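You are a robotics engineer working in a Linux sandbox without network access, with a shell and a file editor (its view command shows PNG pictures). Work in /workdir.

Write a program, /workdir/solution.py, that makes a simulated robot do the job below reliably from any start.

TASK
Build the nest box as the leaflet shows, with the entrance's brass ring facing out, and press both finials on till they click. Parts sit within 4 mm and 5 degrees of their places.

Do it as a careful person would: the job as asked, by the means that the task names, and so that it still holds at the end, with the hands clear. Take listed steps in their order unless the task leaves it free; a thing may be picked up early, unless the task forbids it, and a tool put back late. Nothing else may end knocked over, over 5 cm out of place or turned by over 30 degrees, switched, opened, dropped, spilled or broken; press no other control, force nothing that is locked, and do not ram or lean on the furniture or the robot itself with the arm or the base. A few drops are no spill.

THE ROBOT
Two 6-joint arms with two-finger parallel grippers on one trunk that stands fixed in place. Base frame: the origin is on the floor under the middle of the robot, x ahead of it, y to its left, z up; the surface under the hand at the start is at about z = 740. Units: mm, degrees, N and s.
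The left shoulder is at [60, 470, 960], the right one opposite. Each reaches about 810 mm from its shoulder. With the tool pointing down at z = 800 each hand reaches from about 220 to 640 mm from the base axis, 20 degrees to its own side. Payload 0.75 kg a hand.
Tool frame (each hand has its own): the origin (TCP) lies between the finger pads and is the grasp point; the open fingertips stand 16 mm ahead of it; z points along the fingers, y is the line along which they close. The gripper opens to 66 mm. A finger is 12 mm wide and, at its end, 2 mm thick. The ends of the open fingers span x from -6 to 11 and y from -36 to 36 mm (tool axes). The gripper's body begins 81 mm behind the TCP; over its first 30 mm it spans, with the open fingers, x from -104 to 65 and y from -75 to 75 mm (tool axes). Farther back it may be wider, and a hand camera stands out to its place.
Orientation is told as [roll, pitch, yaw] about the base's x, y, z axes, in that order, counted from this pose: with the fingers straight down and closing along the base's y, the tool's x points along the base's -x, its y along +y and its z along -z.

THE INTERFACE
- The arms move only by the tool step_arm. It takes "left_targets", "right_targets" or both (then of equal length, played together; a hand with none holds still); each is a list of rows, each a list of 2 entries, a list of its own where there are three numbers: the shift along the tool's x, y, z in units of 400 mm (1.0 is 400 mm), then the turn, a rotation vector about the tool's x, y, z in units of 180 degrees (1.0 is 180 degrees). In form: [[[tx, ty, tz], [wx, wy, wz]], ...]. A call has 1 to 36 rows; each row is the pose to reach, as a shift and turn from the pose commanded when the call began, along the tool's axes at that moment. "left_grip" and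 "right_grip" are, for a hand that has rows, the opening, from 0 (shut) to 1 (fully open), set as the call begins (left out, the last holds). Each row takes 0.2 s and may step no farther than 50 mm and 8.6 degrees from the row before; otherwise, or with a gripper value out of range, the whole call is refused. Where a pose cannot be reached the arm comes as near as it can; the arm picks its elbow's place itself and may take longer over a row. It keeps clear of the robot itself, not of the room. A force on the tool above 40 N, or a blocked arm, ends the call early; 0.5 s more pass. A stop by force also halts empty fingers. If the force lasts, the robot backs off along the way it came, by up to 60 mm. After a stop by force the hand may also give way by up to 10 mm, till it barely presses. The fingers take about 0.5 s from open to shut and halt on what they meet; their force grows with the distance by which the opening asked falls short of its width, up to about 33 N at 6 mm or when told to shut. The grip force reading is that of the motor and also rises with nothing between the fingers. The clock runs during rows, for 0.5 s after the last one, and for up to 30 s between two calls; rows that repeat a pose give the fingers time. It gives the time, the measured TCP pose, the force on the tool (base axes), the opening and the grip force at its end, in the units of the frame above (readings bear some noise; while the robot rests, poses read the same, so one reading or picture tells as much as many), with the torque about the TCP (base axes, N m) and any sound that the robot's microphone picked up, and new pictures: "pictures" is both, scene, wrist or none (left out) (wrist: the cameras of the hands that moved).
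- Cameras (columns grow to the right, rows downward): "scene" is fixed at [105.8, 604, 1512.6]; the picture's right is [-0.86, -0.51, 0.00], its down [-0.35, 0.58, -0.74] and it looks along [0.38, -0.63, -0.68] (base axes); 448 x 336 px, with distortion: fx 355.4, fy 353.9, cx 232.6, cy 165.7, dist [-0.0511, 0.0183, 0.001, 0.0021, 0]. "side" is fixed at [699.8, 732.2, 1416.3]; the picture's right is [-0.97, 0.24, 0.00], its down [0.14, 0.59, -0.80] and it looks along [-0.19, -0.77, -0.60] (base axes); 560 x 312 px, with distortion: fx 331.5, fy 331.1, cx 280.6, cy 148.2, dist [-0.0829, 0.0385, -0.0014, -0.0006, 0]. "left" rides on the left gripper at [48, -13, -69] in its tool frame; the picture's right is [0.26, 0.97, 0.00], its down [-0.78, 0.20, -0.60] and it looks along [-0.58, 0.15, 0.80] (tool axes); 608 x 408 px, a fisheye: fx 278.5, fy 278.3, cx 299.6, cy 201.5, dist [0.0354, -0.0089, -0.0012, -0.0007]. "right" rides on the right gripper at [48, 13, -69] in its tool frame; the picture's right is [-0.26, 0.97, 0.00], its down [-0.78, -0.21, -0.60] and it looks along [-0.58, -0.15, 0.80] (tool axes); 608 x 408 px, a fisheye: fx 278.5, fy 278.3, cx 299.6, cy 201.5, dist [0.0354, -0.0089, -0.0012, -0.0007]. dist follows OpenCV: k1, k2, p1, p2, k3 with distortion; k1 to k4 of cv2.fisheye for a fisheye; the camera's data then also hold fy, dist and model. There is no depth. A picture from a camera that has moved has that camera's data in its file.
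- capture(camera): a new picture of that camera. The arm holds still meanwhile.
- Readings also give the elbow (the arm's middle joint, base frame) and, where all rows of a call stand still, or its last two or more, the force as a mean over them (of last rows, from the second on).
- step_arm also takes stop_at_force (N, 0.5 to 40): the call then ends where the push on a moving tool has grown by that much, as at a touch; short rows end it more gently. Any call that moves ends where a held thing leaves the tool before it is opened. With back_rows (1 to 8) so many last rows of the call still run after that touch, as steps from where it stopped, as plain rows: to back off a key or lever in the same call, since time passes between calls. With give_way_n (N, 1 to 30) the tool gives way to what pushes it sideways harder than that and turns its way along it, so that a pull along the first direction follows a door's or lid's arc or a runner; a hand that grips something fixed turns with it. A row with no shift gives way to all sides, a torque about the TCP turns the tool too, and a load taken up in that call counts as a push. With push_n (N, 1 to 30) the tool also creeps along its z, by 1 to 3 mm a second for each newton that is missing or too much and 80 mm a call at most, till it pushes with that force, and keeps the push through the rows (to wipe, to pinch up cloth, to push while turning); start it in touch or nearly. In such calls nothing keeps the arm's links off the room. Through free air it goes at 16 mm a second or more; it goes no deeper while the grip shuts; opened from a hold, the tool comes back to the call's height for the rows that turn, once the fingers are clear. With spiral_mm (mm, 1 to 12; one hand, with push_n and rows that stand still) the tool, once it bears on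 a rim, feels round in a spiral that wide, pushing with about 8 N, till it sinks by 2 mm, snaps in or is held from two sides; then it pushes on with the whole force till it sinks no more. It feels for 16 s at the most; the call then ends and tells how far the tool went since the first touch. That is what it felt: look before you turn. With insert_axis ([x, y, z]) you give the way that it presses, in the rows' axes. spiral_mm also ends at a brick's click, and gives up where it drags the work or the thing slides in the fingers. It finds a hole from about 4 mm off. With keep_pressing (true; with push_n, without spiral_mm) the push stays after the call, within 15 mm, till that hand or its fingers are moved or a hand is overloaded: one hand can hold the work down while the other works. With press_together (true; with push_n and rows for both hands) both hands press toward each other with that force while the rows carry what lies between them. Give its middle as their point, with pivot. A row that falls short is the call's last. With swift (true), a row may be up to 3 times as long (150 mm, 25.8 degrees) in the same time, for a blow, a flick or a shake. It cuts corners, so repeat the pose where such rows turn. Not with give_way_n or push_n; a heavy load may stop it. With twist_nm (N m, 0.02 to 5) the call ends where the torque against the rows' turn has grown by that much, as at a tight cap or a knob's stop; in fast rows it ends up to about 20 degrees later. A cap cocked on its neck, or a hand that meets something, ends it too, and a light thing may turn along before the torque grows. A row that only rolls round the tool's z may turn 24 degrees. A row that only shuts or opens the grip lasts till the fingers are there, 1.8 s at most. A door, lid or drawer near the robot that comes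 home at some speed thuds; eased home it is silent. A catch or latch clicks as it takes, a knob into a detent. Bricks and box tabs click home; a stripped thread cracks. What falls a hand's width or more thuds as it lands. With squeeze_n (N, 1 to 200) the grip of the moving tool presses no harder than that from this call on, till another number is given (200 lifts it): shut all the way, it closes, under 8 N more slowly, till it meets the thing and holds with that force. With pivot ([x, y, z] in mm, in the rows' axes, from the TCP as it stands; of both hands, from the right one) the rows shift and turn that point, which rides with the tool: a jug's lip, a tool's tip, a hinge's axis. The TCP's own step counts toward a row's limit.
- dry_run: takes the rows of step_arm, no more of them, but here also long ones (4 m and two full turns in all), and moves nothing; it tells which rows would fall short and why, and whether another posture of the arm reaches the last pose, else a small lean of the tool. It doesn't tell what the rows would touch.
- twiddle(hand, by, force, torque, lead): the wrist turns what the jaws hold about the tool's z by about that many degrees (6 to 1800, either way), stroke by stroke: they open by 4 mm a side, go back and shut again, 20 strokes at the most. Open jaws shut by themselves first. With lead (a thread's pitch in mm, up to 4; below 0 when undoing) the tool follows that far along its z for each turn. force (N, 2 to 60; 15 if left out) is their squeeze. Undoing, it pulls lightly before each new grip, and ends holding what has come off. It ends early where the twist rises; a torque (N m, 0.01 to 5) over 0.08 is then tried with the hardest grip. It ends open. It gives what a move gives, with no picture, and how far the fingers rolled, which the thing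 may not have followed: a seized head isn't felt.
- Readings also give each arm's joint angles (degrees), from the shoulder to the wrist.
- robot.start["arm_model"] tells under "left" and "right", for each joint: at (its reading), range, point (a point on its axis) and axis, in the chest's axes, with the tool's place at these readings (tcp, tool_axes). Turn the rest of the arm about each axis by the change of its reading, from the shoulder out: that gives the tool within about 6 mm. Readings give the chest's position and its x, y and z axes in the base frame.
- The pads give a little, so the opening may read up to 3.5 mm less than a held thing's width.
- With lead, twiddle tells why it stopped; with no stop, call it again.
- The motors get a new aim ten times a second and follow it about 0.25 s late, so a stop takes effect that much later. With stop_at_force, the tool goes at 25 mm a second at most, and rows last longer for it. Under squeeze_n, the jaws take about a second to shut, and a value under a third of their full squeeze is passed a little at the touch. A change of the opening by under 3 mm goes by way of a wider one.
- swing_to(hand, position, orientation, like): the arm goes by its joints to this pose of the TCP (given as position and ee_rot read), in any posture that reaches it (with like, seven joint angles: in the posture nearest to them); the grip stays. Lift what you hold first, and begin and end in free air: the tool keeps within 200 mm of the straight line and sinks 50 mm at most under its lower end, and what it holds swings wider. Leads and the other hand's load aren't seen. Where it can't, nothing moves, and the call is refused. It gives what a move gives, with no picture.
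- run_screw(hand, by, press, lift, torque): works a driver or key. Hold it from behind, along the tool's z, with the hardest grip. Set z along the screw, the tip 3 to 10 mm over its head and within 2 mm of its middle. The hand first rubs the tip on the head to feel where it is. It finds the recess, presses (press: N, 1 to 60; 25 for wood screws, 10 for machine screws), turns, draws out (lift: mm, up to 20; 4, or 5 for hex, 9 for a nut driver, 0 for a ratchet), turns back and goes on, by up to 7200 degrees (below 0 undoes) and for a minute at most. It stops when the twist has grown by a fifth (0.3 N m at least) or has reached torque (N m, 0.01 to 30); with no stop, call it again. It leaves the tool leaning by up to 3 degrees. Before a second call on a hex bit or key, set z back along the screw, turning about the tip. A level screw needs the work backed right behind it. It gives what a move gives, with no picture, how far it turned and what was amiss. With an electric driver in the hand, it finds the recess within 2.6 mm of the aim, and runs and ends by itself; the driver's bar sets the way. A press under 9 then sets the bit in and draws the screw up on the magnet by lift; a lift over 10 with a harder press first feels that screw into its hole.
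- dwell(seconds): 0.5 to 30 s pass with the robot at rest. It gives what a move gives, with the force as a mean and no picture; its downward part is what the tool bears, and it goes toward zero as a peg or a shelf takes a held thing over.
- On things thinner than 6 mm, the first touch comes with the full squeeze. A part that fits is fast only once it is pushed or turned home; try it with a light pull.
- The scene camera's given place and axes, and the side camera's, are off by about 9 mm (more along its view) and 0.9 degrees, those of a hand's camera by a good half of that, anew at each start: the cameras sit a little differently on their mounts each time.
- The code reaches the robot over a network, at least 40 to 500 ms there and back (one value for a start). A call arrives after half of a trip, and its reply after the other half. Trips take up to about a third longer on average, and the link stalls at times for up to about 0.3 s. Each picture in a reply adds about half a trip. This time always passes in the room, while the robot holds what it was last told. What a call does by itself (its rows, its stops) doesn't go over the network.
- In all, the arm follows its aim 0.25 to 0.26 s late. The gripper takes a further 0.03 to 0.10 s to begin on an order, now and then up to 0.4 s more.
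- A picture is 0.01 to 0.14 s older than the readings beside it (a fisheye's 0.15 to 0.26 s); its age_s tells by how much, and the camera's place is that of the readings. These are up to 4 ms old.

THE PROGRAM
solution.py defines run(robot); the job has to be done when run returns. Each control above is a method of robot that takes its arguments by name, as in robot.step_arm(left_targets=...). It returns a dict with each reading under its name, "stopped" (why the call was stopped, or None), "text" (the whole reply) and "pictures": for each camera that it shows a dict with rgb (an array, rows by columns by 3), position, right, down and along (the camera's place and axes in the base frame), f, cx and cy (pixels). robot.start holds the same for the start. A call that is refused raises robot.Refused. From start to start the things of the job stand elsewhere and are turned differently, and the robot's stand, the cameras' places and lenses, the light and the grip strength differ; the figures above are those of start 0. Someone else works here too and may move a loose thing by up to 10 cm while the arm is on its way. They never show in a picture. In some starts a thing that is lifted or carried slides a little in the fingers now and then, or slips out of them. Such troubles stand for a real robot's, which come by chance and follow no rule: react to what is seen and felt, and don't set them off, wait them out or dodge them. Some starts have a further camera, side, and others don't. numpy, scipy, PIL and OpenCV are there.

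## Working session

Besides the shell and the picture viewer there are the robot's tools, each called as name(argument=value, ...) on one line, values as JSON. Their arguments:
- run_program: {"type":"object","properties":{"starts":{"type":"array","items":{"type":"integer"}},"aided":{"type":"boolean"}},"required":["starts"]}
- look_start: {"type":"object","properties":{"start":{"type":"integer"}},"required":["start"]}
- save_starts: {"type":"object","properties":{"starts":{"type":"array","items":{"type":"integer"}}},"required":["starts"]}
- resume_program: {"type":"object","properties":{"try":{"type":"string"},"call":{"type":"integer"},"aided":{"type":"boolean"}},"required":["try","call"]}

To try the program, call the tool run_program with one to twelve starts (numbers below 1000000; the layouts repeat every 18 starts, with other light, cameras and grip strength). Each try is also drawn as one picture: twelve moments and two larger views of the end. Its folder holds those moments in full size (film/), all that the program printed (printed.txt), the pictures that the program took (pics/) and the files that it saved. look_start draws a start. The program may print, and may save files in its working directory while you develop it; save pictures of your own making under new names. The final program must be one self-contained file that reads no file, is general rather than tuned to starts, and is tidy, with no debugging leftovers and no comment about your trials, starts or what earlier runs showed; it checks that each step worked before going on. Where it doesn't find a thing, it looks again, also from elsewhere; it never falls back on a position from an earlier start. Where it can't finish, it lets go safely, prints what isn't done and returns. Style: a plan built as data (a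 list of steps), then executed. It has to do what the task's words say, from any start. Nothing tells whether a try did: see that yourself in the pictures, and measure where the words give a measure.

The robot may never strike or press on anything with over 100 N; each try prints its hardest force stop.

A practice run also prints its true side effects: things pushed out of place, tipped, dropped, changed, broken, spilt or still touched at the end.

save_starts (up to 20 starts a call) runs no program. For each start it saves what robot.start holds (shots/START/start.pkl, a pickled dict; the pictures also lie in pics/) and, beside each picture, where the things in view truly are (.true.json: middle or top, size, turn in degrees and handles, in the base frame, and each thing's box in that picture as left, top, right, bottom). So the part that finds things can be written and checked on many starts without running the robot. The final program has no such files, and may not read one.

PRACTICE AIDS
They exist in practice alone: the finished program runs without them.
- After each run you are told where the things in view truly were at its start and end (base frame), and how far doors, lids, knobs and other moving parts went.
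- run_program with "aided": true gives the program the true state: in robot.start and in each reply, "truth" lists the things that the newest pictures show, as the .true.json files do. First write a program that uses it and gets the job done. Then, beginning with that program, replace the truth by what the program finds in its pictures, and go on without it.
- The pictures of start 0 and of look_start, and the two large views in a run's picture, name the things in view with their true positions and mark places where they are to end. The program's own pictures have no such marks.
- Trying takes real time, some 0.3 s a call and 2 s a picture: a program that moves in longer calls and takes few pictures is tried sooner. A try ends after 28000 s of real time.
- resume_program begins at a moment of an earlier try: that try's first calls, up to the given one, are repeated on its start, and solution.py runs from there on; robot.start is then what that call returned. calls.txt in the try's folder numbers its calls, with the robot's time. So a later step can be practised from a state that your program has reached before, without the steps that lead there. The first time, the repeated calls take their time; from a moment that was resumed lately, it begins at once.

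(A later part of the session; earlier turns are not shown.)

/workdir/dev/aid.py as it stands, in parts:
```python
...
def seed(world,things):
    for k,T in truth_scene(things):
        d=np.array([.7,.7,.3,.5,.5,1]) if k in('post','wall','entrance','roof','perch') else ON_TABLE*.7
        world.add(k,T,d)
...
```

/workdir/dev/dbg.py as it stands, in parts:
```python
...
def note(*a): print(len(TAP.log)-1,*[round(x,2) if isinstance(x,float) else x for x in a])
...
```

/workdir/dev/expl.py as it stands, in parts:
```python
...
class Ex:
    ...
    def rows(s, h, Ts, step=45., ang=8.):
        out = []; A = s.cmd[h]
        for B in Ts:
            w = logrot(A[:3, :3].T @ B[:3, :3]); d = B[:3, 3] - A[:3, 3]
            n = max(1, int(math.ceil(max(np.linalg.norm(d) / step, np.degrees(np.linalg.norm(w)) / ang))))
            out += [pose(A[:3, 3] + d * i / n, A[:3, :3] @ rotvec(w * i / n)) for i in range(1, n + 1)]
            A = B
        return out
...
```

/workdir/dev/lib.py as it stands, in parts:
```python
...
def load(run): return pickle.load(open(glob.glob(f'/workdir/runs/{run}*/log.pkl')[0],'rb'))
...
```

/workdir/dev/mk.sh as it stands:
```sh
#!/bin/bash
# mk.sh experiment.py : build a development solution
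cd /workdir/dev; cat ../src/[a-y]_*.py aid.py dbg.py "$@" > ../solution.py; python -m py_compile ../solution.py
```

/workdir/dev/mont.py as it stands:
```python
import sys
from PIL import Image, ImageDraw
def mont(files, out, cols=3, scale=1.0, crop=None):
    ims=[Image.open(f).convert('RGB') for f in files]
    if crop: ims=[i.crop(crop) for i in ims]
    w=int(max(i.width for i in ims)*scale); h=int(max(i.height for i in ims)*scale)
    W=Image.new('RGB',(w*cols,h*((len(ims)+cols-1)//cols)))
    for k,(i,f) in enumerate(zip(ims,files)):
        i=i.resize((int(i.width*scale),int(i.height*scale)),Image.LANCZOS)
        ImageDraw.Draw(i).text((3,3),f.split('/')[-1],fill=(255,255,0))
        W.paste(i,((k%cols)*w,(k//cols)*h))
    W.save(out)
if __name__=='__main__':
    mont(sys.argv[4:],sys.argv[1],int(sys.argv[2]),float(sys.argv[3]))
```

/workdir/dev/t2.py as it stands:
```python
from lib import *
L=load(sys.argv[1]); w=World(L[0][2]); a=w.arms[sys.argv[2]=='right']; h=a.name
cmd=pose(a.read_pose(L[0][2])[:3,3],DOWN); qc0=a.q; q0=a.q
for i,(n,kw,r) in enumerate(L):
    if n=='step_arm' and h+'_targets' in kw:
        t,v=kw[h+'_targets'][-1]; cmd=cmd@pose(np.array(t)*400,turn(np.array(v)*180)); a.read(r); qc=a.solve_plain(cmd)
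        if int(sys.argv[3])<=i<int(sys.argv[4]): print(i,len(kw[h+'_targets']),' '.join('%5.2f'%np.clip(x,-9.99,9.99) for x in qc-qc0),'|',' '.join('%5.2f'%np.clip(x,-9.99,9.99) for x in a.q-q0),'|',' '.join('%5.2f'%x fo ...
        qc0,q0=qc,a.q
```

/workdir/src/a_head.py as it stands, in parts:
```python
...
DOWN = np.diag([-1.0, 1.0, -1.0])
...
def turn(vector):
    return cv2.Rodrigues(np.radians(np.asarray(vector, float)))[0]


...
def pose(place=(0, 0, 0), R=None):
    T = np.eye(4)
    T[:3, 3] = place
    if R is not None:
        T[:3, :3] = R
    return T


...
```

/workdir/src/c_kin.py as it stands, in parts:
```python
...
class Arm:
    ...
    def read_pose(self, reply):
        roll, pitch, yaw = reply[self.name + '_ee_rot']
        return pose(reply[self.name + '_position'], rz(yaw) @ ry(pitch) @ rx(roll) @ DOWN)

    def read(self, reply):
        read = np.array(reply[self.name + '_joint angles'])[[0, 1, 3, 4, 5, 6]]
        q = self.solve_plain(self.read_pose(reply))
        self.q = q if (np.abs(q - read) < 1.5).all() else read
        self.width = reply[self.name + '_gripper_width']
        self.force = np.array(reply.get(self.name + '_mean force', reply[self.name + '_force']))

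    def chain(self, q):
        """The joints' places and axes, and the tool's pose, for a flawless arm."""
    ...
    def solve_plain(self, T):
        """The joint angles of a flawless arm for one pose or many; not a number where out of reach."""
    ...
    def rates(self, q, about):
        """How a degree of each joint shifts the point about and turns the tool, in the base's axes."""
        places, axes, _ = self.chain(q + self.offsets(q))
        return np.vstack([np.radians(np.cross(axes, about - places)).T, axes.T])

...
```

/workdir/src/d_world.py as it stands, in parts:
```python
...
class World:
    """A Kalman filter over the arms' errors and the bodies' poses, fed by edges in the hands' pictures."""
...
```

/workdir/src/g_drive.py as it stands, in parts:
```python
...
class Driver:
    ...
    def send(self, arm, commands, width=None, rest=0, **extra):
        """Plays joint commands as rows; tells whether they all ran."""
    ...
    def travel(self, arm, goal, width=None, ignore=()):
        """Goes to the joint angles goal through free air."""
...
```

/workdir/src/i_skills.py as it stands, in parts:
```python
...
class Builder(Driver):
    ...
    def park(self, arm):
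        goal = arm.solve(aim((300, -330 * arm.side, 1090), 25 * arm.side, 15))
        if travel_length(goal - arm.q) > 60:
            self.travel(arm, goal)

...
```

View /workdir/v/m.png

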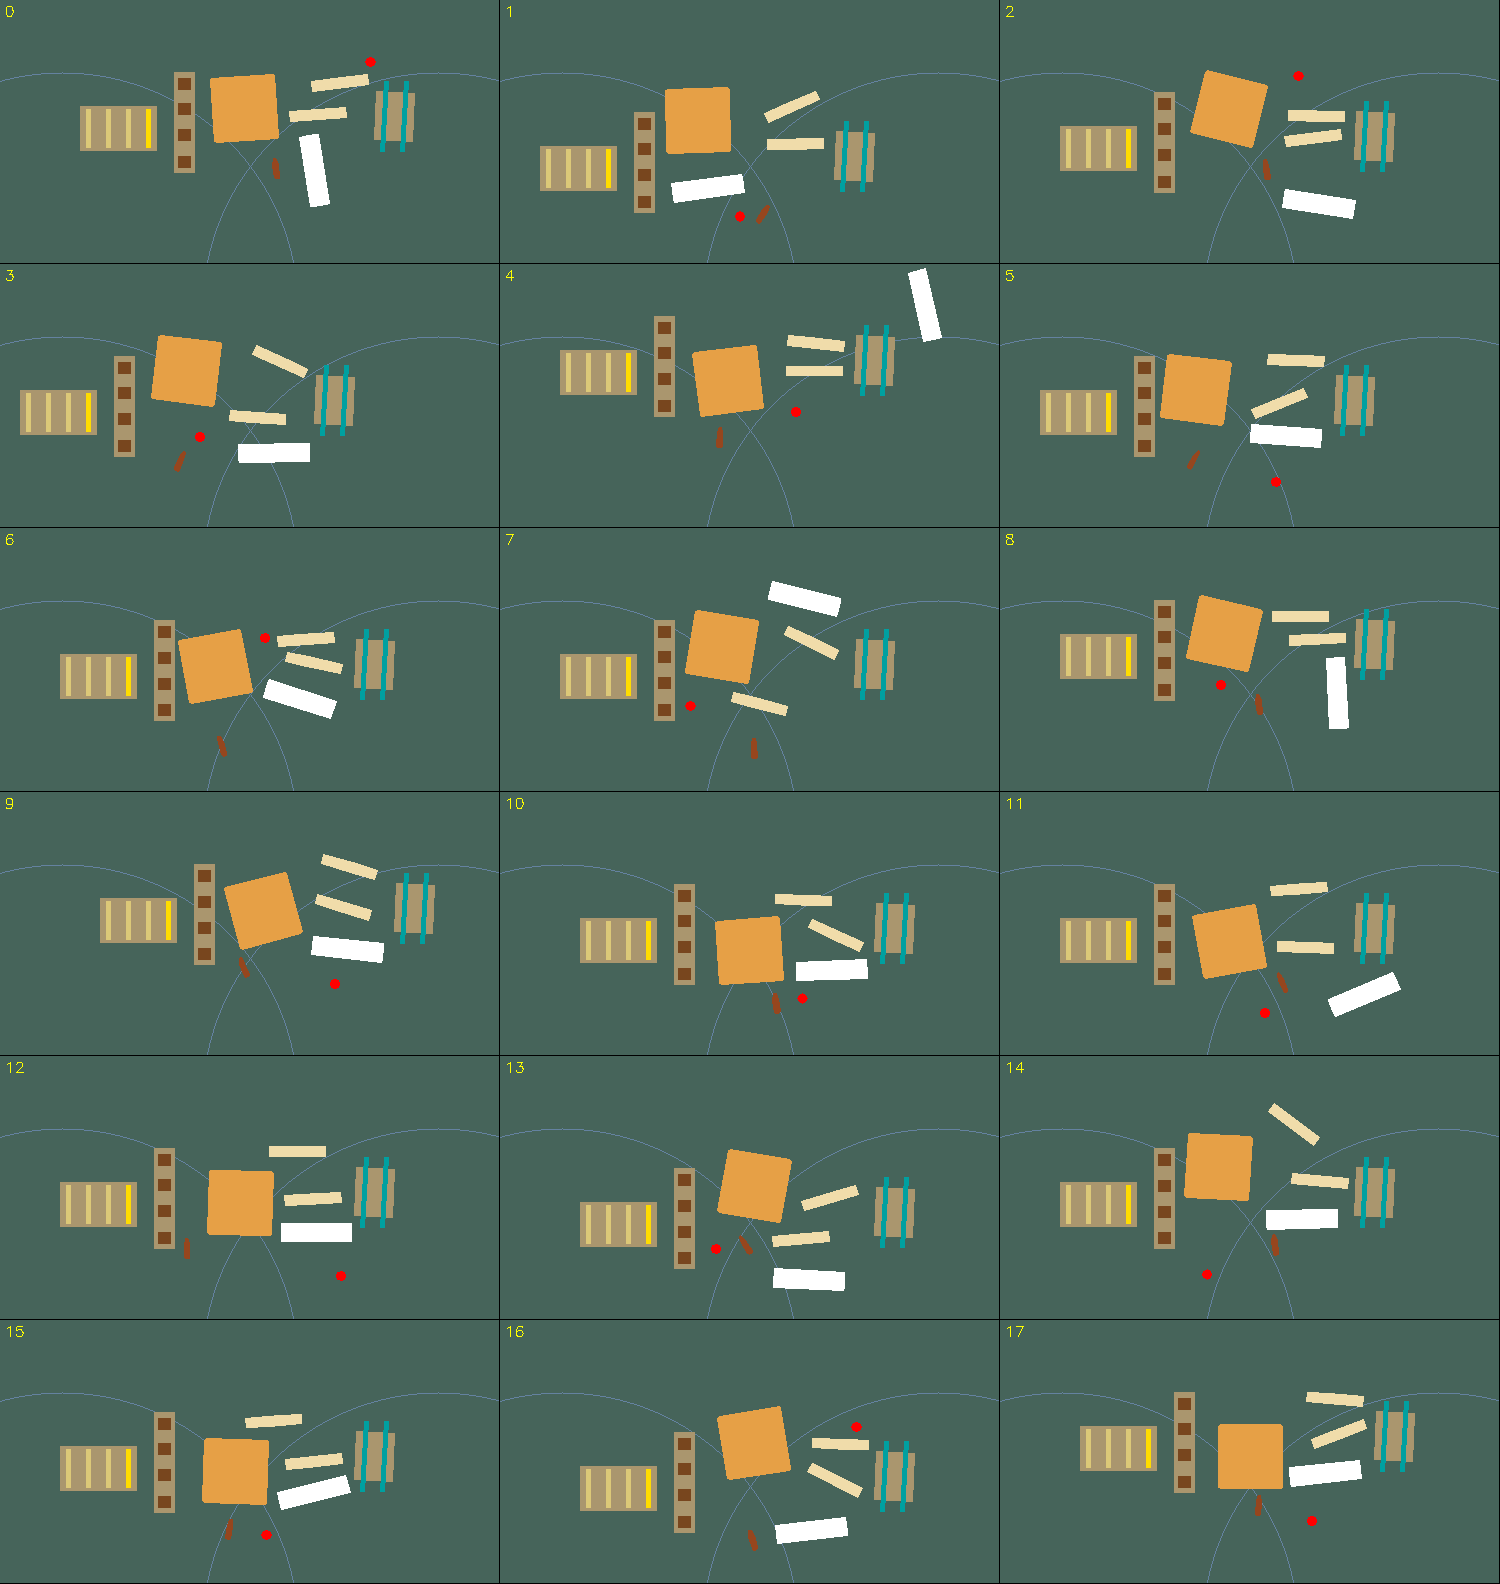

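run_program(starts=[15], aided=true)

```text
start 15: the program crashed; ended at 249 s after 128 calls; force stops 0; side effects: nb post3 is still touched; picture: runs/006_start15/film.png
truly, at the start (base frame, mm): mortised floor board middle [452.0, 37.0, 749.0], turned 178.0 degrees; grooved post middle [377.0, 215.0, 828.0], turned -90.0 degrees; grooved post middle [443.0, 215.0, 828.0], turned 90.0 degrees; grooved post middle [508.0, 215.0, 828.0], turned 0.0 degrees; grooved post middle [572.0, 215.0, 828.0], turned -90.0 degrees; entrance wall middle [460.0, 305.0, 817.0], turned 0.0 degrees; plain wall middle [460.0, 355.0, 817.0], turned 0.0 degrees; plain wall middle [460.0, 405.0, 817.0], turned 0.0 degrees; plain wall middle [460.0, 455.0, 817.0], turned 0.0 degrees; walnut perch middle [308.0, 53.0, 746.0], turned -101.0 degrees; pine gable middle [477.0, -158.0, 791.0], turned -84.0 degrees; pine gable middle [579.0, -58.0, 791.0], turned -86.0 degrees; teal roof board middle [490.0, -285.0, 803.0], turned -3.0 degrees; teal roof board middle [490.0, -335.0, 803.0], turned -3.0 degrees; white ridge bar middle [400.0, -158.0, 751.0], turned -76.0 degrees; red finial middle [294.0, -40.0, 756.0], turned -112.0 degrees
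truly, at the end (base frame, mm): mortised floor board middle [414.0, 59.0, 749.0], turned -180.0 degrees; grooved post middle [470.0, 4.0, 826.0], turned 90.0 degrees; grooved post middle [470.0, 116.0, 826.0], turned -179.0 degrees; grooved post middle [360.0, 3.0, 842.0], turned 0.0 degrees; grooved post middle [572.0, 215.0, 828.0], turned -90.0 degrees; entrance wall middle [460.0, 305.0, 817.0], turned 0.0 degrees; plain wall middle [460.0, 355.0, 817.0], turned 0.0 degrees; plain wall middle [460.0, 405.0, 817.0], turned 0.0 degrees; plain wall middle [460.0, 455.0, 817.0], turned 0.0 degrees; walnut perch middle [308.0, 53.0, 746.0], turned -101.0 degrees; pine gable middle [477.0, -158.0, 791.0], turned -84.0 degrees; pine gable middle [579.0, -58.0, 791.0], turned -86.0 degrees; teal roof board middle [490.0, -285.0, 803.0], turned -3.0 degrees; teal roof board middle [490.0, -335.0, 803.0], turned -3.0 degrees; white ridge bar middle [400.0, -158.0, 751.0], turned -76.0 degrees; red finial middle [294.0, -40.0, 756.0], turned -112.0 degrees
.   -4.6 113.2]
62 at grip [ 0.2 -0.2  0.3  0.1 -0.2  0. ]
63 width 27.0 27.3
65 lifted 27.0 0.94 [-1.2 -0.  -1.6 -0.1 -0.6 -0.1]
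67 carried 0.93 [-1.1 -0.1 -1.7 -0.2 -0.7  0.1]
69 observed 0.99 [-1.1 -0.1 -1.7 -0.1 -0.6  0.1]
70   near 11 [ 0.8 -1.2  0.4 -0.  -0.4 -0.1] 2.99
71   near 7 [-1.6  0.2 -3.8  0.3  0.1 -0.2] 3.24
72   near 4 [-1.6 -0.2 -1.5 -0.  -0.2 -0.2] 2.16
73   near 2.5 [-1.3 -0.  -0.4  0.1 -0.2  0.2] 1.34
81   mouth [-1.8  0.6 -1.7  0.3 -0.6 -0.2] [ 1.3 -1.2  6. ]
83   in 14.5 14.6 [-1.2  2.3 14.6  0.6 -0.6  0.4] [ 5.1 -3.7  7.2]
84   in 11.0 14.3 [-1.3  3.1 14.3  0.8 -0.6  0.5] [-1.   1.3  7.6]
85   in 7.5 8.7 [-1.   3.3  8.7  0.8 -0.7  0.5] [ 1.6 -2.2  5. ]
86   in 4.0 5.8 [-1.2  3.   5.9  0.8 -0.6  0.5] [ 1.7 -0.7  5. ]
87   in -0.5 1.4 [-1.1  3.3  1.5  0.9 -0.6  0.4] [ 1.9 -2.1  6.3]
88   push 5 [-1.   3.2  0.6  0.8 -0.6  0.4] [ 6.2 -2.3  9. ] 27.0
89   push 10 [-0.8  3.   0.5  0.8 -0.6  0.4] [-2.4  2.2  8.5] 27.0
92   seated [-0.2  0.1  0.4 -0.7 -0.8  0.7]
95 DONE 0.89 [ 0.1 -0.4  0.1 -0.1 -0.1  0.3]
KEPT k2 call 95 time 185.7
95 FIT post 0.3 left [507.7 215.  827.9] z [ 0.  -0.2 -1. ] [  0.   -1.3 114.4]
102 at grip [-0.7 -0.1 -0.4 -0.   0.4 -0.1]
103 width 27.6 27.0
105 lifted 27.5 0.92 [-0.   0.  -0.5  0.7 -0.5 -0. ]
   poor 107 roof:53/68
107 carried 0.91 [ 0.1  0.  -0.6  0.6 -0.5 -0.3]
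109 observed 0.97 [ 0.1  0.  -0.6  0.7 -0.5 -0.2]
110   near 11 [-0.2  1.9 -0.2 -0.6  0.9 -0.3] 3.53
111   near 7 [ 2.2  1.8 -0.9 -0.8  0.7 -0.1] 1.23
112   near 4 [ 3.   1.3  1.1 -1.3  0.2 -0.1] 4.3
113   near 2.5 [ 2.8  1.4  0.  -1.3  0.4 -0.1] 3.25
121   mouth [-0.6  3.2  1.2  0.2  0.3 -0. ] [ 14.5 -21.9  -1.8]
123   in 14.5 19.0 [ 2.8 -1.1 19.  -0.4 -0.4  0. ] [-6.1  8.3  1.7]
124   push 5 [ 1.7  0.2 16.5 -0.2 -0.2 -0. ] [ 0.4 -0.6  4.8] 27.5
125   push 10 [ 1.7  0.2 16.5 -0.2 -0.2  0.1] [-2.5  4.4  5.1] 27.5
   poor 127 roof:44/54
128   seated [ 2.2  0.  16.3 -0.4 -0.3  0. ]
KEPT last call 128 time 247.9
real 403 cpu 30
Traceback (most recent call last):
  File "solution.py", line 1384, in run
    try: experiment(d)
         ~~~~~~~~~~^^^
  File "solution.py", line 1401, in experiment
    d.fit(p); keep(d,f'k{i+1}')
    ~~~~~^^^
  File "solution.py", line 1292, in fit
    raise Trouble('not seated')
<run_path>.Trouble: not seated
```

```bash
cd /workdir/runs/006_start15; head -62 printed.txt; cd ../../dev; python t2.py 006 left 106 124
```

```text
11 DRAG left [-72.  53.  26.]
17 at grip [-0.5 -0.7 -0.4 -0.4  0.3 -0.2]
18 width 15.6 27.4
19 dragged [ 0.4  0.9  0.7  0.2 -0.3 -0.2] [ 13.7 -13.9  -7.4] 15.6
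23 floor 0.98 [413.8  59.5 740.   -0.   -0.    0.3] [415.  60. 740.   0.   0.   0.]
KEPT k0 call 23 time 67.4
23 FIT post 1.9 left [377.5 214.9 828.1] z [-0.   0.4 -0.9] [  6.    0.  112.1]
28 at grip [-0.6 -0.6  0.8  0.2  0.3  0.2]
29 width 27.0 27.1
31 lifted 27.0 0.89 [ 0.2 -0.1 -1.5  0.1  0.5 -0.2]
34 carried 0.89 [-0.1 -0.  -1.5  0.  -0.  -0.1]
36 observed 0.98 [-0.1 -0.1 -1.5  0.1 -0.1 -0.1]
37   near 11 [-0.6  1.4 -2.2 -0.1 -0.6 -0.3] 2.1
38   near 7 [-1.3  1.7 -4.4  0.1 -0.1  0.4] 3.35
39   near 4 [-1.1  0.3  3.6 -0.6 -0.8  0.5] 1.81
40   near 2.5 [-1.4 -0.   2.3 -0.7 -0.9  0.2] 2.54
42   mouth [-0.6  0.4  0.1 -0.4 -0.8 -0. ] [-21.9  19.4  -3.1]
44   in 14.5 15.7 [ 0.3 -0.3 15.6  0.9 -0.5 -0.1] [ 3.8 -5.   5.2]
45   in 11.0 13.3 [ 0.1 -0.4 13.2  0.9 -0.4 -0. ] [ 3.4 -3.8  5.7]
46   in 7.5 9.9 [-0.  -0.5  9.9  0.9 -0.4 -0. ] [ 2.4 -2.   5.3]
47   in 4.0 6.5 [-0.1 -0.2  6.5  1.  -0.4 -0.1] [ 3.1 -3.5  5.6]
48   in -0.5 1.3 [-0.1 -0.3  1.3  1.  -0.4  0.1] [ 2.8 -2.7  6.2]
49   push 5 [ 1.1 -0.2  0.5  0.9 -0.7 -0. ] [-16.3  14.7   3.7] 27.0
50   push 10 [ 1.4  0.   0.4  0.9 -0.7 -0.4] [-2.6  1.9  7.3] 27.0
53   seated [-0.1  0.2  0.5  0.7  0.2 -0.5]
56 DONE 0.83 [-0.7  0.3  0.5  0.1  0.3 -0.1]
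KEPT k1 call 56 time 122.3
56 FIT post 0.3 left [442.5 215.  828. ] z [-0.2 -0.  -1. ] [  0.   -4.6 113.2]
62 at grip [ 0.2 -0.2  0.3  0.1 -0.2  0. ]
63 width 27.0 27.3
65 lifted 27.0 0.94 [-1.2 -0.  -1.6 -0.1 -0.6 -0.1]
67 carried 0.93 [-1.1 -0.1 -1.7 -0.2 -0.7  0.1]
69 observed 0.99 [-1.1 -0.1 -1.7 -0.1 -0.6  0.1]
70   near 11 [ 0.8 -1.2  0.4 -0.  -0.4 -0.1] 2.99
71   near 7 [-1.6  0.2 -3.8  0.3  0.1 -0.2] 3.24
72   near 4 [-1.6 -0.2 -1.5 -0.  -0.2 -0.2] 2.16
73   near 2.5 [-1.3 -0.  -0.4  0.1 -0.2  0.2] 1.34
81   mouth [-1.8  0.6 -1.7  0.3 -0.6 -0.2] [ 1.3 -1.2  6. ]
83   in 14.5 14.6 [-1.2  2.3 14.6  0.6 -0.6  0.4] [ 5.1 -3.7  7.2]
84   in 11.0 14.3 [-1.3  3.1 14.3  0.8 -0.6  0.5] [-1.   1.3  7.6]
85   in 7.5 8.7 [-1.   3.3  8.7  0.8 -0.7  0.5] [ 1.6 -2.2  5. ]
86   in 4.0 5.8 [-1.2  3.   5.9  0.8 -0.6  0.5] [ 1.7 -0.7  5. ]
87   in -0.5 1.4 [-1.1  3.3  1.5  0.9 -0.6  0.4] [ 1.9 -2.1  6.3]
88   push 5 [-1.   3.2  0.6  0.8 -0.6  0.4] [ 6.2 -2.3  9. ] 27.0
89   push 10 [-0.8  3.   0.5  0.8 -0.6  0.4] [-2.4  2.2  8.5] 27.0
92   seated [-0.2  0.1  0.4 -0.7 -0.8  0.7]
95 DONE 0.89 [ 0.1 -0.4  0.1 -0.1 -0.1  0.3]
KEPT k2 call 95 time 185.7
95 FIT post 0.3 left [507.7 215.  827.9] z [ 0.  -0.2 -1. ] [  0.   -1.3 114.4]
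102 at grip [-0.7 -0.1 -0.4 -0.   0.4 -0.1]
103 width 27.6 27.0
105 lifted 27.5 0.92 [-0.   0.  -0.5  0.7 -0.5 -0. ]
   poor 107 roof:53/68
107 carried 0.91 [ 0.1  0.  -0.6  0.6 -0.5 -0.3]
109 observed 0.97 [ 0.1  0.  -0.6  0.7 -0.5 -0.2]
110   near 11 [-0.2  1.9 -0.2 -0.6  0.9 -0.3] 3.53
111   near 7 [ 2.2  1.8 -0.9 -0.8  0.7 -0.1] 1.23
112   near 4 [ 3.   1.3  1.1 -1.3  0.2 -0.1] 4.3
113   near 2.5 [ 2.8  1.4  0.  -1.3  0.4 -0.1] 3.25
121   mouth [-0.6  3.2  1.2  0.2  0.3 -0. ] [ 14.5 -21.9  -1.8]
123   in 14.5 19.0 [ 2.8 -1.1 19.  -0.4 -0.4  0. ] [-6.1  8.3  1.7]
124   push 5 [ 1.7  0.2 16.5 -0.2 -0.2 -0. ] [ 0.4 -0.6  4.8] 27.5
106 33  9.99  8.29 -8.12 -5.94 -2.34  9.99 |  9.99  5.69 -8.62 -6.15 -2.49  9.99 |  0.07  0.16  0.33  0.25 -0.52 -0.05
110 1  0.35  0.00  0.21 -0.01  0.00  0.12 |  0.28  0.19  0.31 -0.03 -0.15  0.15 |  0.14 -0.02  0.23  0.27 -0.37 -0.07
111 1  0.16  0.45 -0.02 -0.01  0.01  0.00 |  0.18  0.07  0.50  0.07 -0.28 -0.09 |  0.12  0.35 -0.28  0.20 -0.08  0.02
112 1  0.00  0.42 -0.01 -0.08 -0.33  0.00 | -0.01  0.61 -0.17  0.12  0.26  0.00 |  0.13  0.17 -0.12  0.01 -0.66  0.01
113 1  0.00 -0.00  0.00 -0.19 -0.51  0.00 |  0.05 -0.02  0.12 -0.18 -0.22  0.11 |  0.08  0.19 -0.25 -0.00 -0.95 -0.09
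114 1 -0.00  0.00 -0.00 -0.10 -0.43  0.00 | -0.00  0.05 -0.10 -0.17 -0.56 -0.02 |  0.08  0.14 -0.15  0.06 -0.81 -0.07
115 1  0.00  0.00  0.17 -0.00  0.00  0.29 |  0.01  0.01  0.01 -0.02 -0.16  0.02 |  0.07  0.13  0.01  0.09 -0.65  0.21
116 1  0.00  0.00  0.27  0.00  0.00  0.36 |  0.01 -0.02  0.26  0.03 -0.21  0.38 |  0.06  0.15  0.02  0.06 -0.43  0.19
117 1  0.00  0.00  0.18  0.00  0.00 -0.00 | -0.02  0.00  0.51  0.03 -0.38  0.03 |  0.09  0.15 -0.31  0.03 -0.05  0.16
118 1 -0.81 -2.56  0.50  1.57 -0.20 -1.66 | -0.54 -0.10  0.14  1.26  0.16 -1.41 | -0.18 -2.31  0.05  0.35 -0.41 -0.10
119 1 -0.09 -0.29  0.01  0.00 -0.01 -0.10 | -0.12 -0.06 -0.05  0.19  0.24 -0.18 | -0.14 -2.54  0.11  0.16 -0.66 -0.01
120 1 -0.06 -0.20  0.01  0.00 -0.19 -0.07 | -0.04 -0.68  0.36 -0.03 -0.44 -0.08 | -0.17 -2.06 -0.24  0.19 -0.41 -0.00
121 1  0.00  0.00  0.54  0.00 -0.54 -0.00 | -0.13  0.02  0.09  0.01 -0.24 -0.14 | -0.03 -2.08  0.21  0.18 -0.71  0.14
123 1  0.01  2.31  0.26  0.03 -0.49 -0.06 | -0.05  0.07  0.15  0.06 -0.44 -0.09 |  0.02  0.16  0.32  0.15 -0.76  0.17
```

```bash
cd /workdir/runs/006_start15; ls *.jpg | tr '\n' ' '; python ../../dev/mont.py /workdir/v/m.png 2 0.85 o0107.jpg o0109.jpg o0122.jpg o0128.jpg
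```

```text
o0003.jpg o0005.jpg o0009.jpg o0011.jpg o0014.jpg o0023.jpg o0025.jpg o0031.jpg o0034.jpg o0036.jpg o0043.jpg o0052.jpg o0053.jpg o0056.jpg o0059.jpg o0065.jpg o0067.jpg o0069.jpg o0082.jpg o0091.jpg o0092.jpg o0095.jpg o0099.jpg o0105.jpg o0107.jpg o0109.jpg o0122.jpg o0127.jpg o0128.jpg 
```

View /workdir/v/m.png

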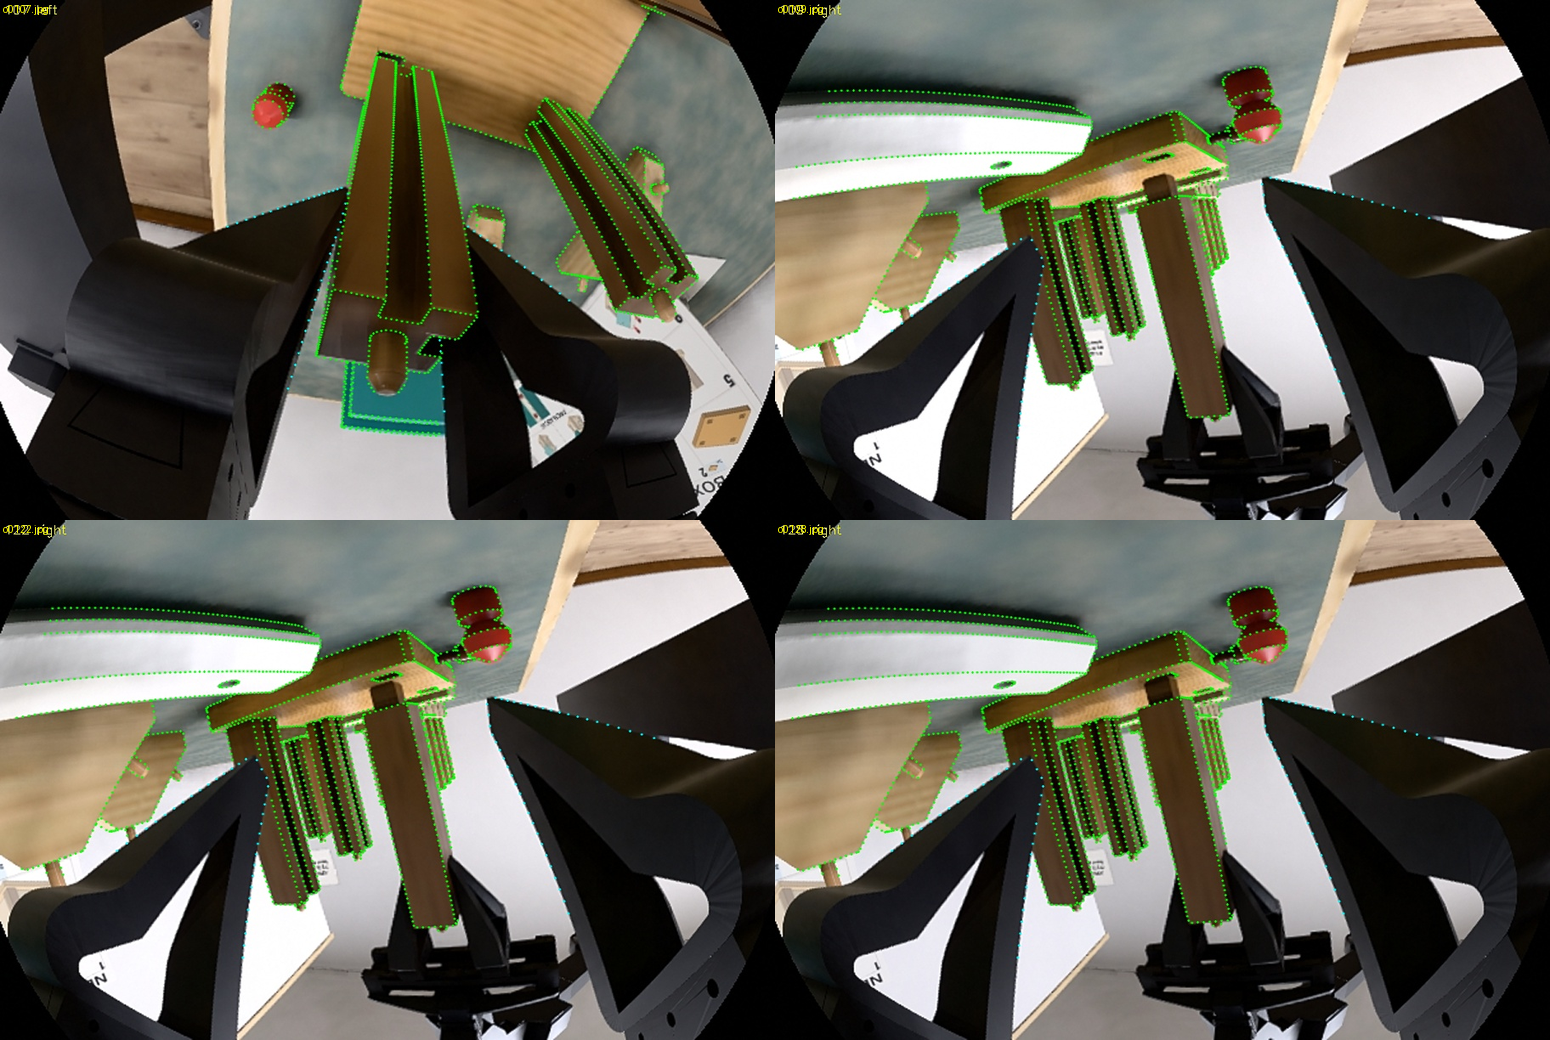

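```bash
cd /workdir/dev; python t2.py 006 left 24 90; python - <<'E'
from lib import *
L=load('006'); w=World(L[0][2]); a=w.arms[0]
for i in range(106,124):
    r=L[i][2]
    if 'left_position' in r:
        a.read(r); print(i,r['time'],r['left_joint angles'],a.q,r['left_position'],r['left_force'])
E
```

```text
24 14 -3.46 -1.89 -9.99 -9.99  9.99 -0.38 | -3.58 -4.10 -9.99 -9.99  9.99 -0.98 | -0.04  0.36  0.59 -0.04 -0.73  0.35
26 3 -0.52  1.29  4.36 -1.22 -5.17  0.96 | -0.35  1.17  4.33 -1.09 -4.83  1.10 | -0.21  0.48  0.63 -0.16 -1.06  0.20
27 1 -0.30  0.70  1.19 -0.00 -1.67  0.20 | -0.25  0.57  1.49 -0.13 -2.03  0.21 | -0.26  0.61  0.32 -0.04 -0.70  0.19
28 1 -0.22  0.01  1.26 -0.00 -1.72  0.25 | -0.35  0.06  1.36 -0.01 -1.96  0.10 | -0.13  0.57  0.23 -0.03 -0.46  0.34
29 3  0.00  0.00  0.00  0.00  0.00  0.00 |  0.03  0.12  0.06 -0.03 -0.06  0.18 | -0.16  0.45  0.17 -0.00 -0.41  0.16
30 6  0.02 -5.33 -3.31  0.37  6.02 -2.01 | -0.02 -3.11 -2.47  0.30  5.73 -1.95 | -0.13 -1.77 -0.67  0.07 -0.11  0.10
32 25 -1.66  9.07 -9.99  9.99  9.99  9.99 | -1.50  7.31 -9.99  9.99  9.99  9.99 | -0.28 -0.01  0.20  0.31 -0.85  0.34
33 24 -2.56  9.99 -3.87  9.99 -9.99  9.99 | -2.73  9.99 -4.13  9.99 -9.99  9.99 | -0.12 -0.27  0.46  0.54 -0.97 -0.28
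37 1  0.00  0.22 -0.01  0.63 -0.20 -0.01 | -0.05  0.29 -0.28  0.90 -0.07  0.01 | -0.07 -0.34  0.74  0.28 -1.11 -0.30
38 1 -0.08  0.59 -0.03  0.00 -0.19 -0.96 | -0.03  0.01  0.37  0.12 -0.59 -1.01 | -0.12  0.24  0.34  0.16 -0.70 -0.25
39 1 -0.08  0.66 -0.03 -0.00  0.01  0.00 | -0.07  0.99  0.03 -0.06 -0.03 -0.16 | -0.13 -0.09  0.28  0.22 -0.65 -0.09
40 1 -0.00 -0.00 -0.24  0.00 -0.00  0.43 | -0.02  0.06 -0.11 -0.09  0.09  0.31 | -0.11 -0.16  0.14  0.31 -0.75  0.03
41 1 -0.00 -0.00 -0.24  0.13 -0.00 -0.00 | -0.00  0.03 -0.08  0.10 -0.00  0.16 | -0.11 -0.20 -0.02  0.34 -0.75 -0.13
42 1 -0.00 -0.00 -0.20  0.00 -0.00 -0.00 |  0.02 -0.05 -0.20  0.01 -0.05  0.08 | -0.13 -0.15 -0.03  0.34 -0.71 -0.22
44 1 -0.00  0.18  1.08  0.08 -0.49 -0.40 | -0.06  0.07  0.39  0.16 -0.31 -0.33 | -0.07 -0.04  0.66  0.26 -0.89 -0.28
45 1 -0.00  0.17  0.35  0.08 -0.49 -0.19 | -0.02  0.03  0.43  0.12 -0.52 -0.11 | -0.05  0.10  0.58  0.22 -0.86 -0.36
46 1 -0.00  0.18  0.34  0.08 -0.49 -0.19 |  0.00  0.19  0.28  0.06 -0.44 -0.16 | -0.06  0.09  0.64  0.24 -0.91 -0.39
47 1 -0.00  0.19  0.32  0.08 -0.48 -0.19 | -0.00  0.21  0.25  0.13 -0.36 -0.19 | -0.05  0.06  0.71  0.20 -1.03 -0.39
48 1 -0.00  0.25  0.39  0.11 -0.61 -0.24 | -0.01  0.23  0.57  0.09 -0.79 -0.18 | -0.05  0.09  0.53  0.22 -0.85 -0.45
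49 3  0.08  0.19  0.17 -0.45  0.37  0.24 |  0.06 -0.02  0.12 -0.31  0.02  0.06 | -0.03  0.30  0.58  0.08 -0.50 -0.28
50 3  0.06  0.25  0.22 -0.42  0.33  0.07 | -0.04  0.02 -0.02  0.10  0.14 -0.45 |  0.08  0.52  0.83 -0.45 -0.31  0.24
51 1 -0.04 -1.64 -0.51  0.58 -0.26 -0.46 |  0.05  0.07 -0.24 -0.14  0.35  0.15 | -0.01 -1.19  0.56  0.28 -0.92 -0.37
54 3  0.00  0.00  0.00  0.00  0.00  0.00 | -0.00 -0.05  0.08  0.09 -0.09 -0.05 | -0.01 -1.14  0.48  0.19 -0.83 -0.32
55 6 -1.10 -5.49 -1.46 -0.72  5.91  1.19 | -0.87 -3.60 -1.69 -0.78  5.98  0.92 | -0.24 -3.02  0.70  0.25 -0.90 -0.05
58 24 -9.99 -9.99  9.99 -9.99  9.99 -9.99 | -9.99 -9.99  9.99 -9.99  9.99 -9.99 | -0.00  0.59  0.06  0.07 -0.31 -0.15
60 4  0.70  2.12  3.73 -0.17 -4.75 -0.17 |  0.31  2.61  2.75  0.04 -3.87 -0.51 |  0.39  0.09  1.03 -0.14 -1.20  0.19
61 1  0.11  0.03  1.89  0.00 -2.08 -0.00 |  0.14  0.17  1.64 -0.03 -2.00  0.07 |  0.35 -0.05  1.29 -0.11 -1.28  0.12
62 1  0.00  0.02  1.44  0.00 -1.66 -0.00 |  0.04  0.09  1.41 -0.00 -1.59 -0.00 |  0.32 -0.11  1.32 -0.11 -1.35  0.13
63 3  0.00  0.00  0.00  0.00  0.00  0.00 |  0.12 -0.05  0.26  0.01 -0.21 -0.01 |  0.21 -0.06  1.06 -0.11 -1.15  0.13
64 6 -0.00 -4.45 -4.12 -0.10  6.43  0.90 |  0.09 -2.08 -2.99 -0.16  5.80  0.66 |  0.11 -2.43 -0.08 -0.04 -0.52  0.37
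66 24  6.24  5.47 -3.48  4.82 -9.99  9.99 |  6.08  3.09 -4.01  4.74 -9.99  9.99 |  0.27 -0.05  0.45  0.03 -0.67  0.38
70 1 -0.50 -0.00  0.01  0.01 -0.38 -0.01 | -0.20  0.11  0.26  0.04 -0.16  0.03 | -0.04 -0.17  0.19  0.00 -0.88  0.35
71 1 -0.00  0.40 -0.01 -0.00 -0.61  0.00 |  0.01  0.10 -0.18 -0.09 -0.59  0.05 | -0.05  0.14  0.36  0.09 -0.89  0.29
72 1 -0.00  0.69 -0.02  0.12  0.01 -0.69 | -0.01  0.54  0.05 -0.06 -0.18  0.02 | -0.04  0.29  0.29  0.27 -0.70 -0.42
73 1 -0.00  0.31 -0.01  0.20  0.00 -0.37 | -0.03  0.20  0.18  0.22 -0.27 -0.57 | -0.01  0.40  0.11  0.25 -0.43 -0.22
74 1 -0.00  0.14 -0.00  0.00  0.00  0.81 |  0.01  0.36 -0.04  0.11  0.17  0.12 | -0.02  0.18  0.14  0.14 -0.60  0.48
75 1 -0.00  0.00 -0.00 -0.00 -0.21 -0.85 | -0.02  0.11 -0.21  0.03 -0.04 -0.02 | -0.00  0.07  0.35  0.11 -0.78 -0.35
76 1  0.00  0.00  0.00  0.00  0.00 -0.21 |  0.00 -0.04  0.12  0.14 -0.07 -0.46 | -0.00  0.11  0.23 -0.03 -0.71 -0.10
77 1 -0.11 -0.00  0.00  0.00 -0.00 -0.00 | -0.08  0.06 -0.09  0.07  0.14 -0.19 | -0.04  0.04  0.32 -0.10 -0.85  0.09
78 1 -0.08 -0.00  0.00  0.00 -0.08  0.52 | -0.05 -0.04  0.12 -0.32 -0.19  0.35 | -0.06  0.08  0.20  0.22 -0.75  0.26
79 1  0.00  0.00 -0.00  0.29 -0.00 -0.00 | -0.01 -0.02  0.07  0.13 -0.05  0.13 | -0.05  0.11  0.13  0.37 -0.69  0.13
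80 1  0.00  0.00 -0.00  0.17 -0.05 -0.00 |  0.01  0.06 -0.11 -0.05  0.16  0.13 | -0.06  0.04  0.23  0.59 -0.91 -0.00
81 1  0.00  0.00 -0.00  0.19 -0.13 -0.00 |  0.03 -0.03  0.16  0.29 -0.47  0.09 | -0.09  0.07  0.07  0.49 -0.56 -0.09
83 1 -0.00  0.22  0.31  0.04 -0.51 -0.17 | -0.03  0.06 -0.01  0.21 -0.31 -0.02 | -0.06  0.22  0.39  0.32 -0.77 -0.24
84 1 -0.00  0.22  0.30  0.04 -0.51 -0.11 | -0.02 -0.02  0.13  0.18 -0.23 -0.01 | -0.04  0.47  0.56  0.18 -1.05 -0.33
85 1 -0.00  0.23  0.29  0.05 -0.51 -0.11 | -0.01  0.41  0.38  0.12 -0.69 -0.20 | -0.04  0.29  0.46  0.10 -0.87 -0.25
86 1 -0.00  0.24  0.28  0.05 -0.50 -0.11 | -0.00  0.09  0.40 -0.02 -0.56 -0.08 | -0.03  0.44  0.34  0.16 -0.81 -0.27
87 1 -0.00  0.31  0.34  0.06 -0.64 -0.14 | -0.01  0.25  0.44  0.17 -0.71 -0.30 | -0.02  0.50  0.23  0.06 -0.73 -0.11
88 3  0.14 -0.02  0.30  0.07  0.31  0.15 |  0.05  0.09 -0.00 -0.09 -0.04  0.07 |  0.07  0.39  0.54  0.22 -0.38 -0.03
89 3  0.05  0.32  0.10 -0.41 -0.01  0.07 | -0.00 -0.05  0.11  0.01 -0.06 -0.02 |  0.12  0.76  0.52 -0.20 -0.34  0.06
106 220.2 [55.6, 37.8, 0.0, 64.2, 4.1, 69.0, -36.3] [ 55.63  37.59  64.47   4.14  68.84 -36.28] [362.6, 3.8, 901.6] [2.0, -2.6, 6.8]
108 229.7 [55.7, 37.9, 0.0, 64.5, 4.1, 68.9, -36.3] [ 55.71  37.78  64.72   4.12  68.75 -36.24] [361.4, 4.3, 898.4] [-1.0, 2.8, 3.3]
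110 231.8 [55.9, 38.0, 0.0, 64.5, 4.1, 68.8, -36.2] [ 55.91  37.78  64.78   4.11  68.69 -36.14] [359.8, 3.3, 898.1] [-1.9, 3.0, 2.0]
111 232.8 [56.1, 38.0, 0.0, 65.1, 4.2, 68.5, -36.2] [ 56.09  37.85  65.27   4.17  68.41 -36.22] [357.4, 3.4, 894.8] [-3.6, 6.8, 1.6]
112 233.8 [56.1, 38.5, 0.0, 65.1, 4.2, 68.6, -36.2] [ 56.08  38.46  65.1    4.29  68.67 -36.22] [356.7, 3.9, 889.8] [-4.5, 7.9, 2.4]
113 234.8 [56.1, 38.6, 0.0, 65.1, 4.1, 68.6, -36.1] [ 56.13  38.43  65.23   4.11  68.44 -36.11] [356.9, 3.8, 889.4] [-10.0, 16.6, -0.5]
114 235.7 [56.1, 38.6, 0.0, 65.0, 3.9, 67.9, -36.1] [ 56.13  38.49  65.13   3.94  67.88 -36.14] [358.7, 2.2, 889.7] [-5.8, 10.6, 1.9]
115 236.6 [56.1, 38.6, 0.0, 65.0, 3.9, 67.7, -36.1] [ 56.13  38.5   65.14   3.92  67.72 -36.12] [359.0, 1.8, 889.6] [1.2, 0.1, 3.5]
116 237.6 [56.1, 38.6, 0.0, 65.3, 3.9, 67.5, -35.8] [ 56.14  38.48  65.4    3.95  67.5  -35.74] [358.6, 2.1, 888.4] [3.5, -5.2, 5.0]
117 238.6 [56.1, 38.6, 0.0, 65.8, 3.9, 67.2, -35.8] [ 56.12  38.48  65.91   3.97  67.12 -35.71] [358.1, 3.1, 885.7] [-2.5, 4.4, 2.2]
118 239.6 [55.6, 38.5, 0.0, 65.8, 5.2, 67.5, -37.2] [ 55.58  38.39  66.05   5.23  67.29 -37.12] [358.6, 4.5, 886.1] [13.7, -21.4, -2.7]
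119 240.5 [55.5, 38.4, 0.0, 65.9, 5.4, 67.6, -37.3] [ 55.46  38.33  66.     5.42  67.53 -37.3 ] [358.8, 5.2, 886.9] [4.2, -9.6, -6.7]
120 241.4 [55.4, 37.8, 0.0, 66.2, 5.4, 67.2, -37.5] [ 55.42  37.65  66.36   5.39  67.09 -37.38] [359.6, 4.9, 891.7] [12.0, -19.5, -2.6]
121 242.3 [55.3, 37.7, 0.0, 66.3, 5.4, 66.9, -37.6] [ 55.29  37.67  66.45   5.4   66.84 -37.53] [360.9, 5.3, 891.1] [14.5, -21.9, -1.8]
123 244.3 [55.2, 37.9, 0.0, 66.5, 5.4, 66.5, -37.6] [ 55.24  37.74  66.6    5.46  66.41 -37.62] [361.6, 4.9, 889.8] [-6.1, 8.3, 1.7]
```

```bash
cd /workdir/dev; cat > t3.py <<'E'
from lib import *
import matplotlib
E
cat > t3.py <<'E'
from lib import *
L=load(sys.argv[1]); w=World(L[0][2]); a=w.arms[sys.argv[2]=='right']; h=a.name
cmd=pose(a.read_pose(L[0][2])[:3,3],DOWN); rows=[]
for i,(n,kw,r) in enumerate(L):
    if n=='step_arm':
        if h+'_targets' in kw:
            t,v=kw[h+'_targets'][-1]; cmd=cmd@pose(np.array(t)*400,turn(np.array(v)*180))
        a.read(r); qc=a.solve_plain(cmd); T=a.chain(a.q)[2]
        J=a.rates(a.q,T[:3,3]); F=np.array(r[h+'_force']); M=np.array(r[h+'_wrist_torque'])
        tau=np.degrees(J[:3].T@F)/1000+J[3:].T@M
        rd=np.array(r[h+'_joint angles'])[[0,1,3,4,5,6]]
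        rows.append(np.r_[i,qc-a.q,tau,qc-rd])
        if int(sys.argv[3])<=i<int(sys.argv[4]): print(i,' '.join('%5.2f'%x for x in qc-a.q),'|',' '.join('%5.2f'%x for x in -tau))
R=np.array(rows); R=R[(R[:,0]>=int(sys.argv[3]))&(R[:,0]<int(sys.argv[4]))]
for j in range(6):
  for off in (1,13):
    A=np.c_[-R[:,7+j],np.ones(len(R))]; c=np.linalg.lstsq(A,R[:,off+j],rcond=None)[0]; print(j,c,1/c[0],np.std(A@c-R[:,off+j]).round(3))
E
python t3.py 006 left 106 127; python t3.py 006 left 66 91 | tail -12
```

```text
106  0.07  0.16  0.33  0.25 -0.52 -0.05 |  0.14  3.62  2.72 -0.18  0.51 -0.03
108 -0.01 -0.02  0.07  0.27 -0.43 -0.09 |  0.33  1.45  0.11  0.07 -0.67  0.03
110  0.14 -0.02  0.23  0.27 -0.37 -0.07 |  0.07  0.94 -0.23  0.03 -0.58 -0.05
111  0.12  0.35 -0.28  0.20 -0.08  0.02 |  0.35  0.61 -1.29  0.20 -1.23  0.01
112  0.13  0.17 -0.12  0.01 -0.66  0.01 |  0.23  0.33 -2.02  0.07 -2.08 -0.01
113  0.08  0.19 -0.25 -0.00 -0.95 -0.09 |  0.29 -1.65 -5.36  0.18 -3.84 -0.03
114  0.08  0.14 -0.15  0.06 -0.81 -0.07 |  0.42 -0.15 -2.97  0.14 -2.68 -0.01
115  0.07  0.13  0.01  0.09 -0.65  0.21 |  0.56  1.64  0.94  0.09 -0.12 -0.00
116  0.06  0.15  0.02  0.06 -0.43  0.19 |  0.05  2.93  3.00 -0.06  1.09  0.01
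117  0.09  0.15 -0.31  0.03 -0.05  0.16 |  0.11  1.03 -0.48  0.08 -0.74  0.04
118 -0.18 -2.31  0.05  0.35 -0.41 -0.10 | -0.06  0.15  5.80 -0.12  4.70  0.04
119 -0.14 -2.54  0.11  0.16 -0.66 -0.01 | -0.89 -2.63  0.97 -0.22  2.15  0.01
120 -0.17 -2.06 -0.24  0.19 -0.41 -0.00 | -0.28 -0.11  5.08 -0.17  4.19  0.02
121 -0.03 -2.08  0.21  0.18 -0.71  0.14 |  0.13  0.48  6.17 -0.08  4.79  0.01
123  0.02  0.16  0.32  0.15 -0.76  0.17 | -0.31  0.32 -2.14 -0.04 -1.88 -0.01
124  0.01  0.17 -0.14  0.14 -0.19  0.19 | -0.00  2.58  1.61 -0.02  0.16  0.01
125 -0.01  0.51  0.25  0.18 -0.24 -0.00 |  0.19  2.62  0.43  0.06 -0.66 -0.01
126 -0.02 -1.09 -0.22  0.22 -0.38  0.21 | -0.71 -1.31 -1.25 -0.08 -0.41 -0.01
0 [0.16 0.01] 6.421282710123702 0.077
0 [0.17 0.03] 5.9533948266693715 0.086
1 [ 0.35 -0.68] 2.8632845374901614 0.858
1 [ 0.34 -0.79] 2.907101534628503 0.848
2 [ 0.02 -0.02] 46.894728047275116 0.199
2 [0.03 0.12] 33.823693785715335 0.227
3 [-0.36  0.16] -2.8002306815653424 0.086
3 [-0.34  0.19] -2.9122327444448044 0.082
4 [ 0.02 -0.49] 59.96110674090107 0.241
4 [ 0.01 -0.56] 102.81178487733183 0.252
5 [0.79 0.04] 1.2659932487603969 0.112
5 [1.56 0.06] 0.6408311871278367 0.112
0 [0.08 0.02] 12.020120584788263 0.08
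0 [0.12 0.04] 8.53538849006123 0.081
1 [0.05 0.07] 19.253735025752135 0.294
1 [ 0.06 -0.03] 18.060103726555763 0.301
2 [0.02 0.29] 54.508339205427006 0.136
2 [0.02 0.36] 54.320290364875774 0.118
3 [0.47 0.17] 2.120579196245028 0.164
3 [0.44 0.11] 2.298706555621698 0.148
4 [ 0.05 -0.67] 19.07294267110312 0.163
4 [ 0.06 -0.63] 17.268465782081613 0.152
5 [ 4.33 -0.11] 0.23111383890633574 0.224
5 [ 4.03 -0.03] 0.2484274329655467 0.22
```

```bash
cd /workdir/dev; cat > e5.py <<'E'
def experiment(d):
    w=d.world; L,R=w.arms
    seed(w,pickle.load(open('/workdir/dev/truths.pkl','rb'))[15])
    d.park(R); d.travel(L,np.array([55.6,25,68,4,80,-36.])); d.travel(L,np.array([55.6,33,66,4,74,-36.]))
    def go(dq,rest=0): d.send(L,[L.command+dq],rest=rest)
    for k in range(4): go(np.zeros(6),rest=k*2)
    for j,st,n in ((1,.25,8),(2,.15,10),(4,.15,10),(3,.15,8),(5,.15,8),(0,.08,8)):
        note('joint',j)
        for s in (1,-1):
            for k in range(n): go(np.eye(6)[j]*st*s)
    note('rest')
    for j,st in ((1,.6),(2,.6),(4,.6),(1,.6),(2,.6),(4,.6)):
        go(np.eye(6)[j]*st)
        for k in range(3): go(np.zeros(6),rest=2)
E
./mk.sh e5.py
```

```text
(no output)
```

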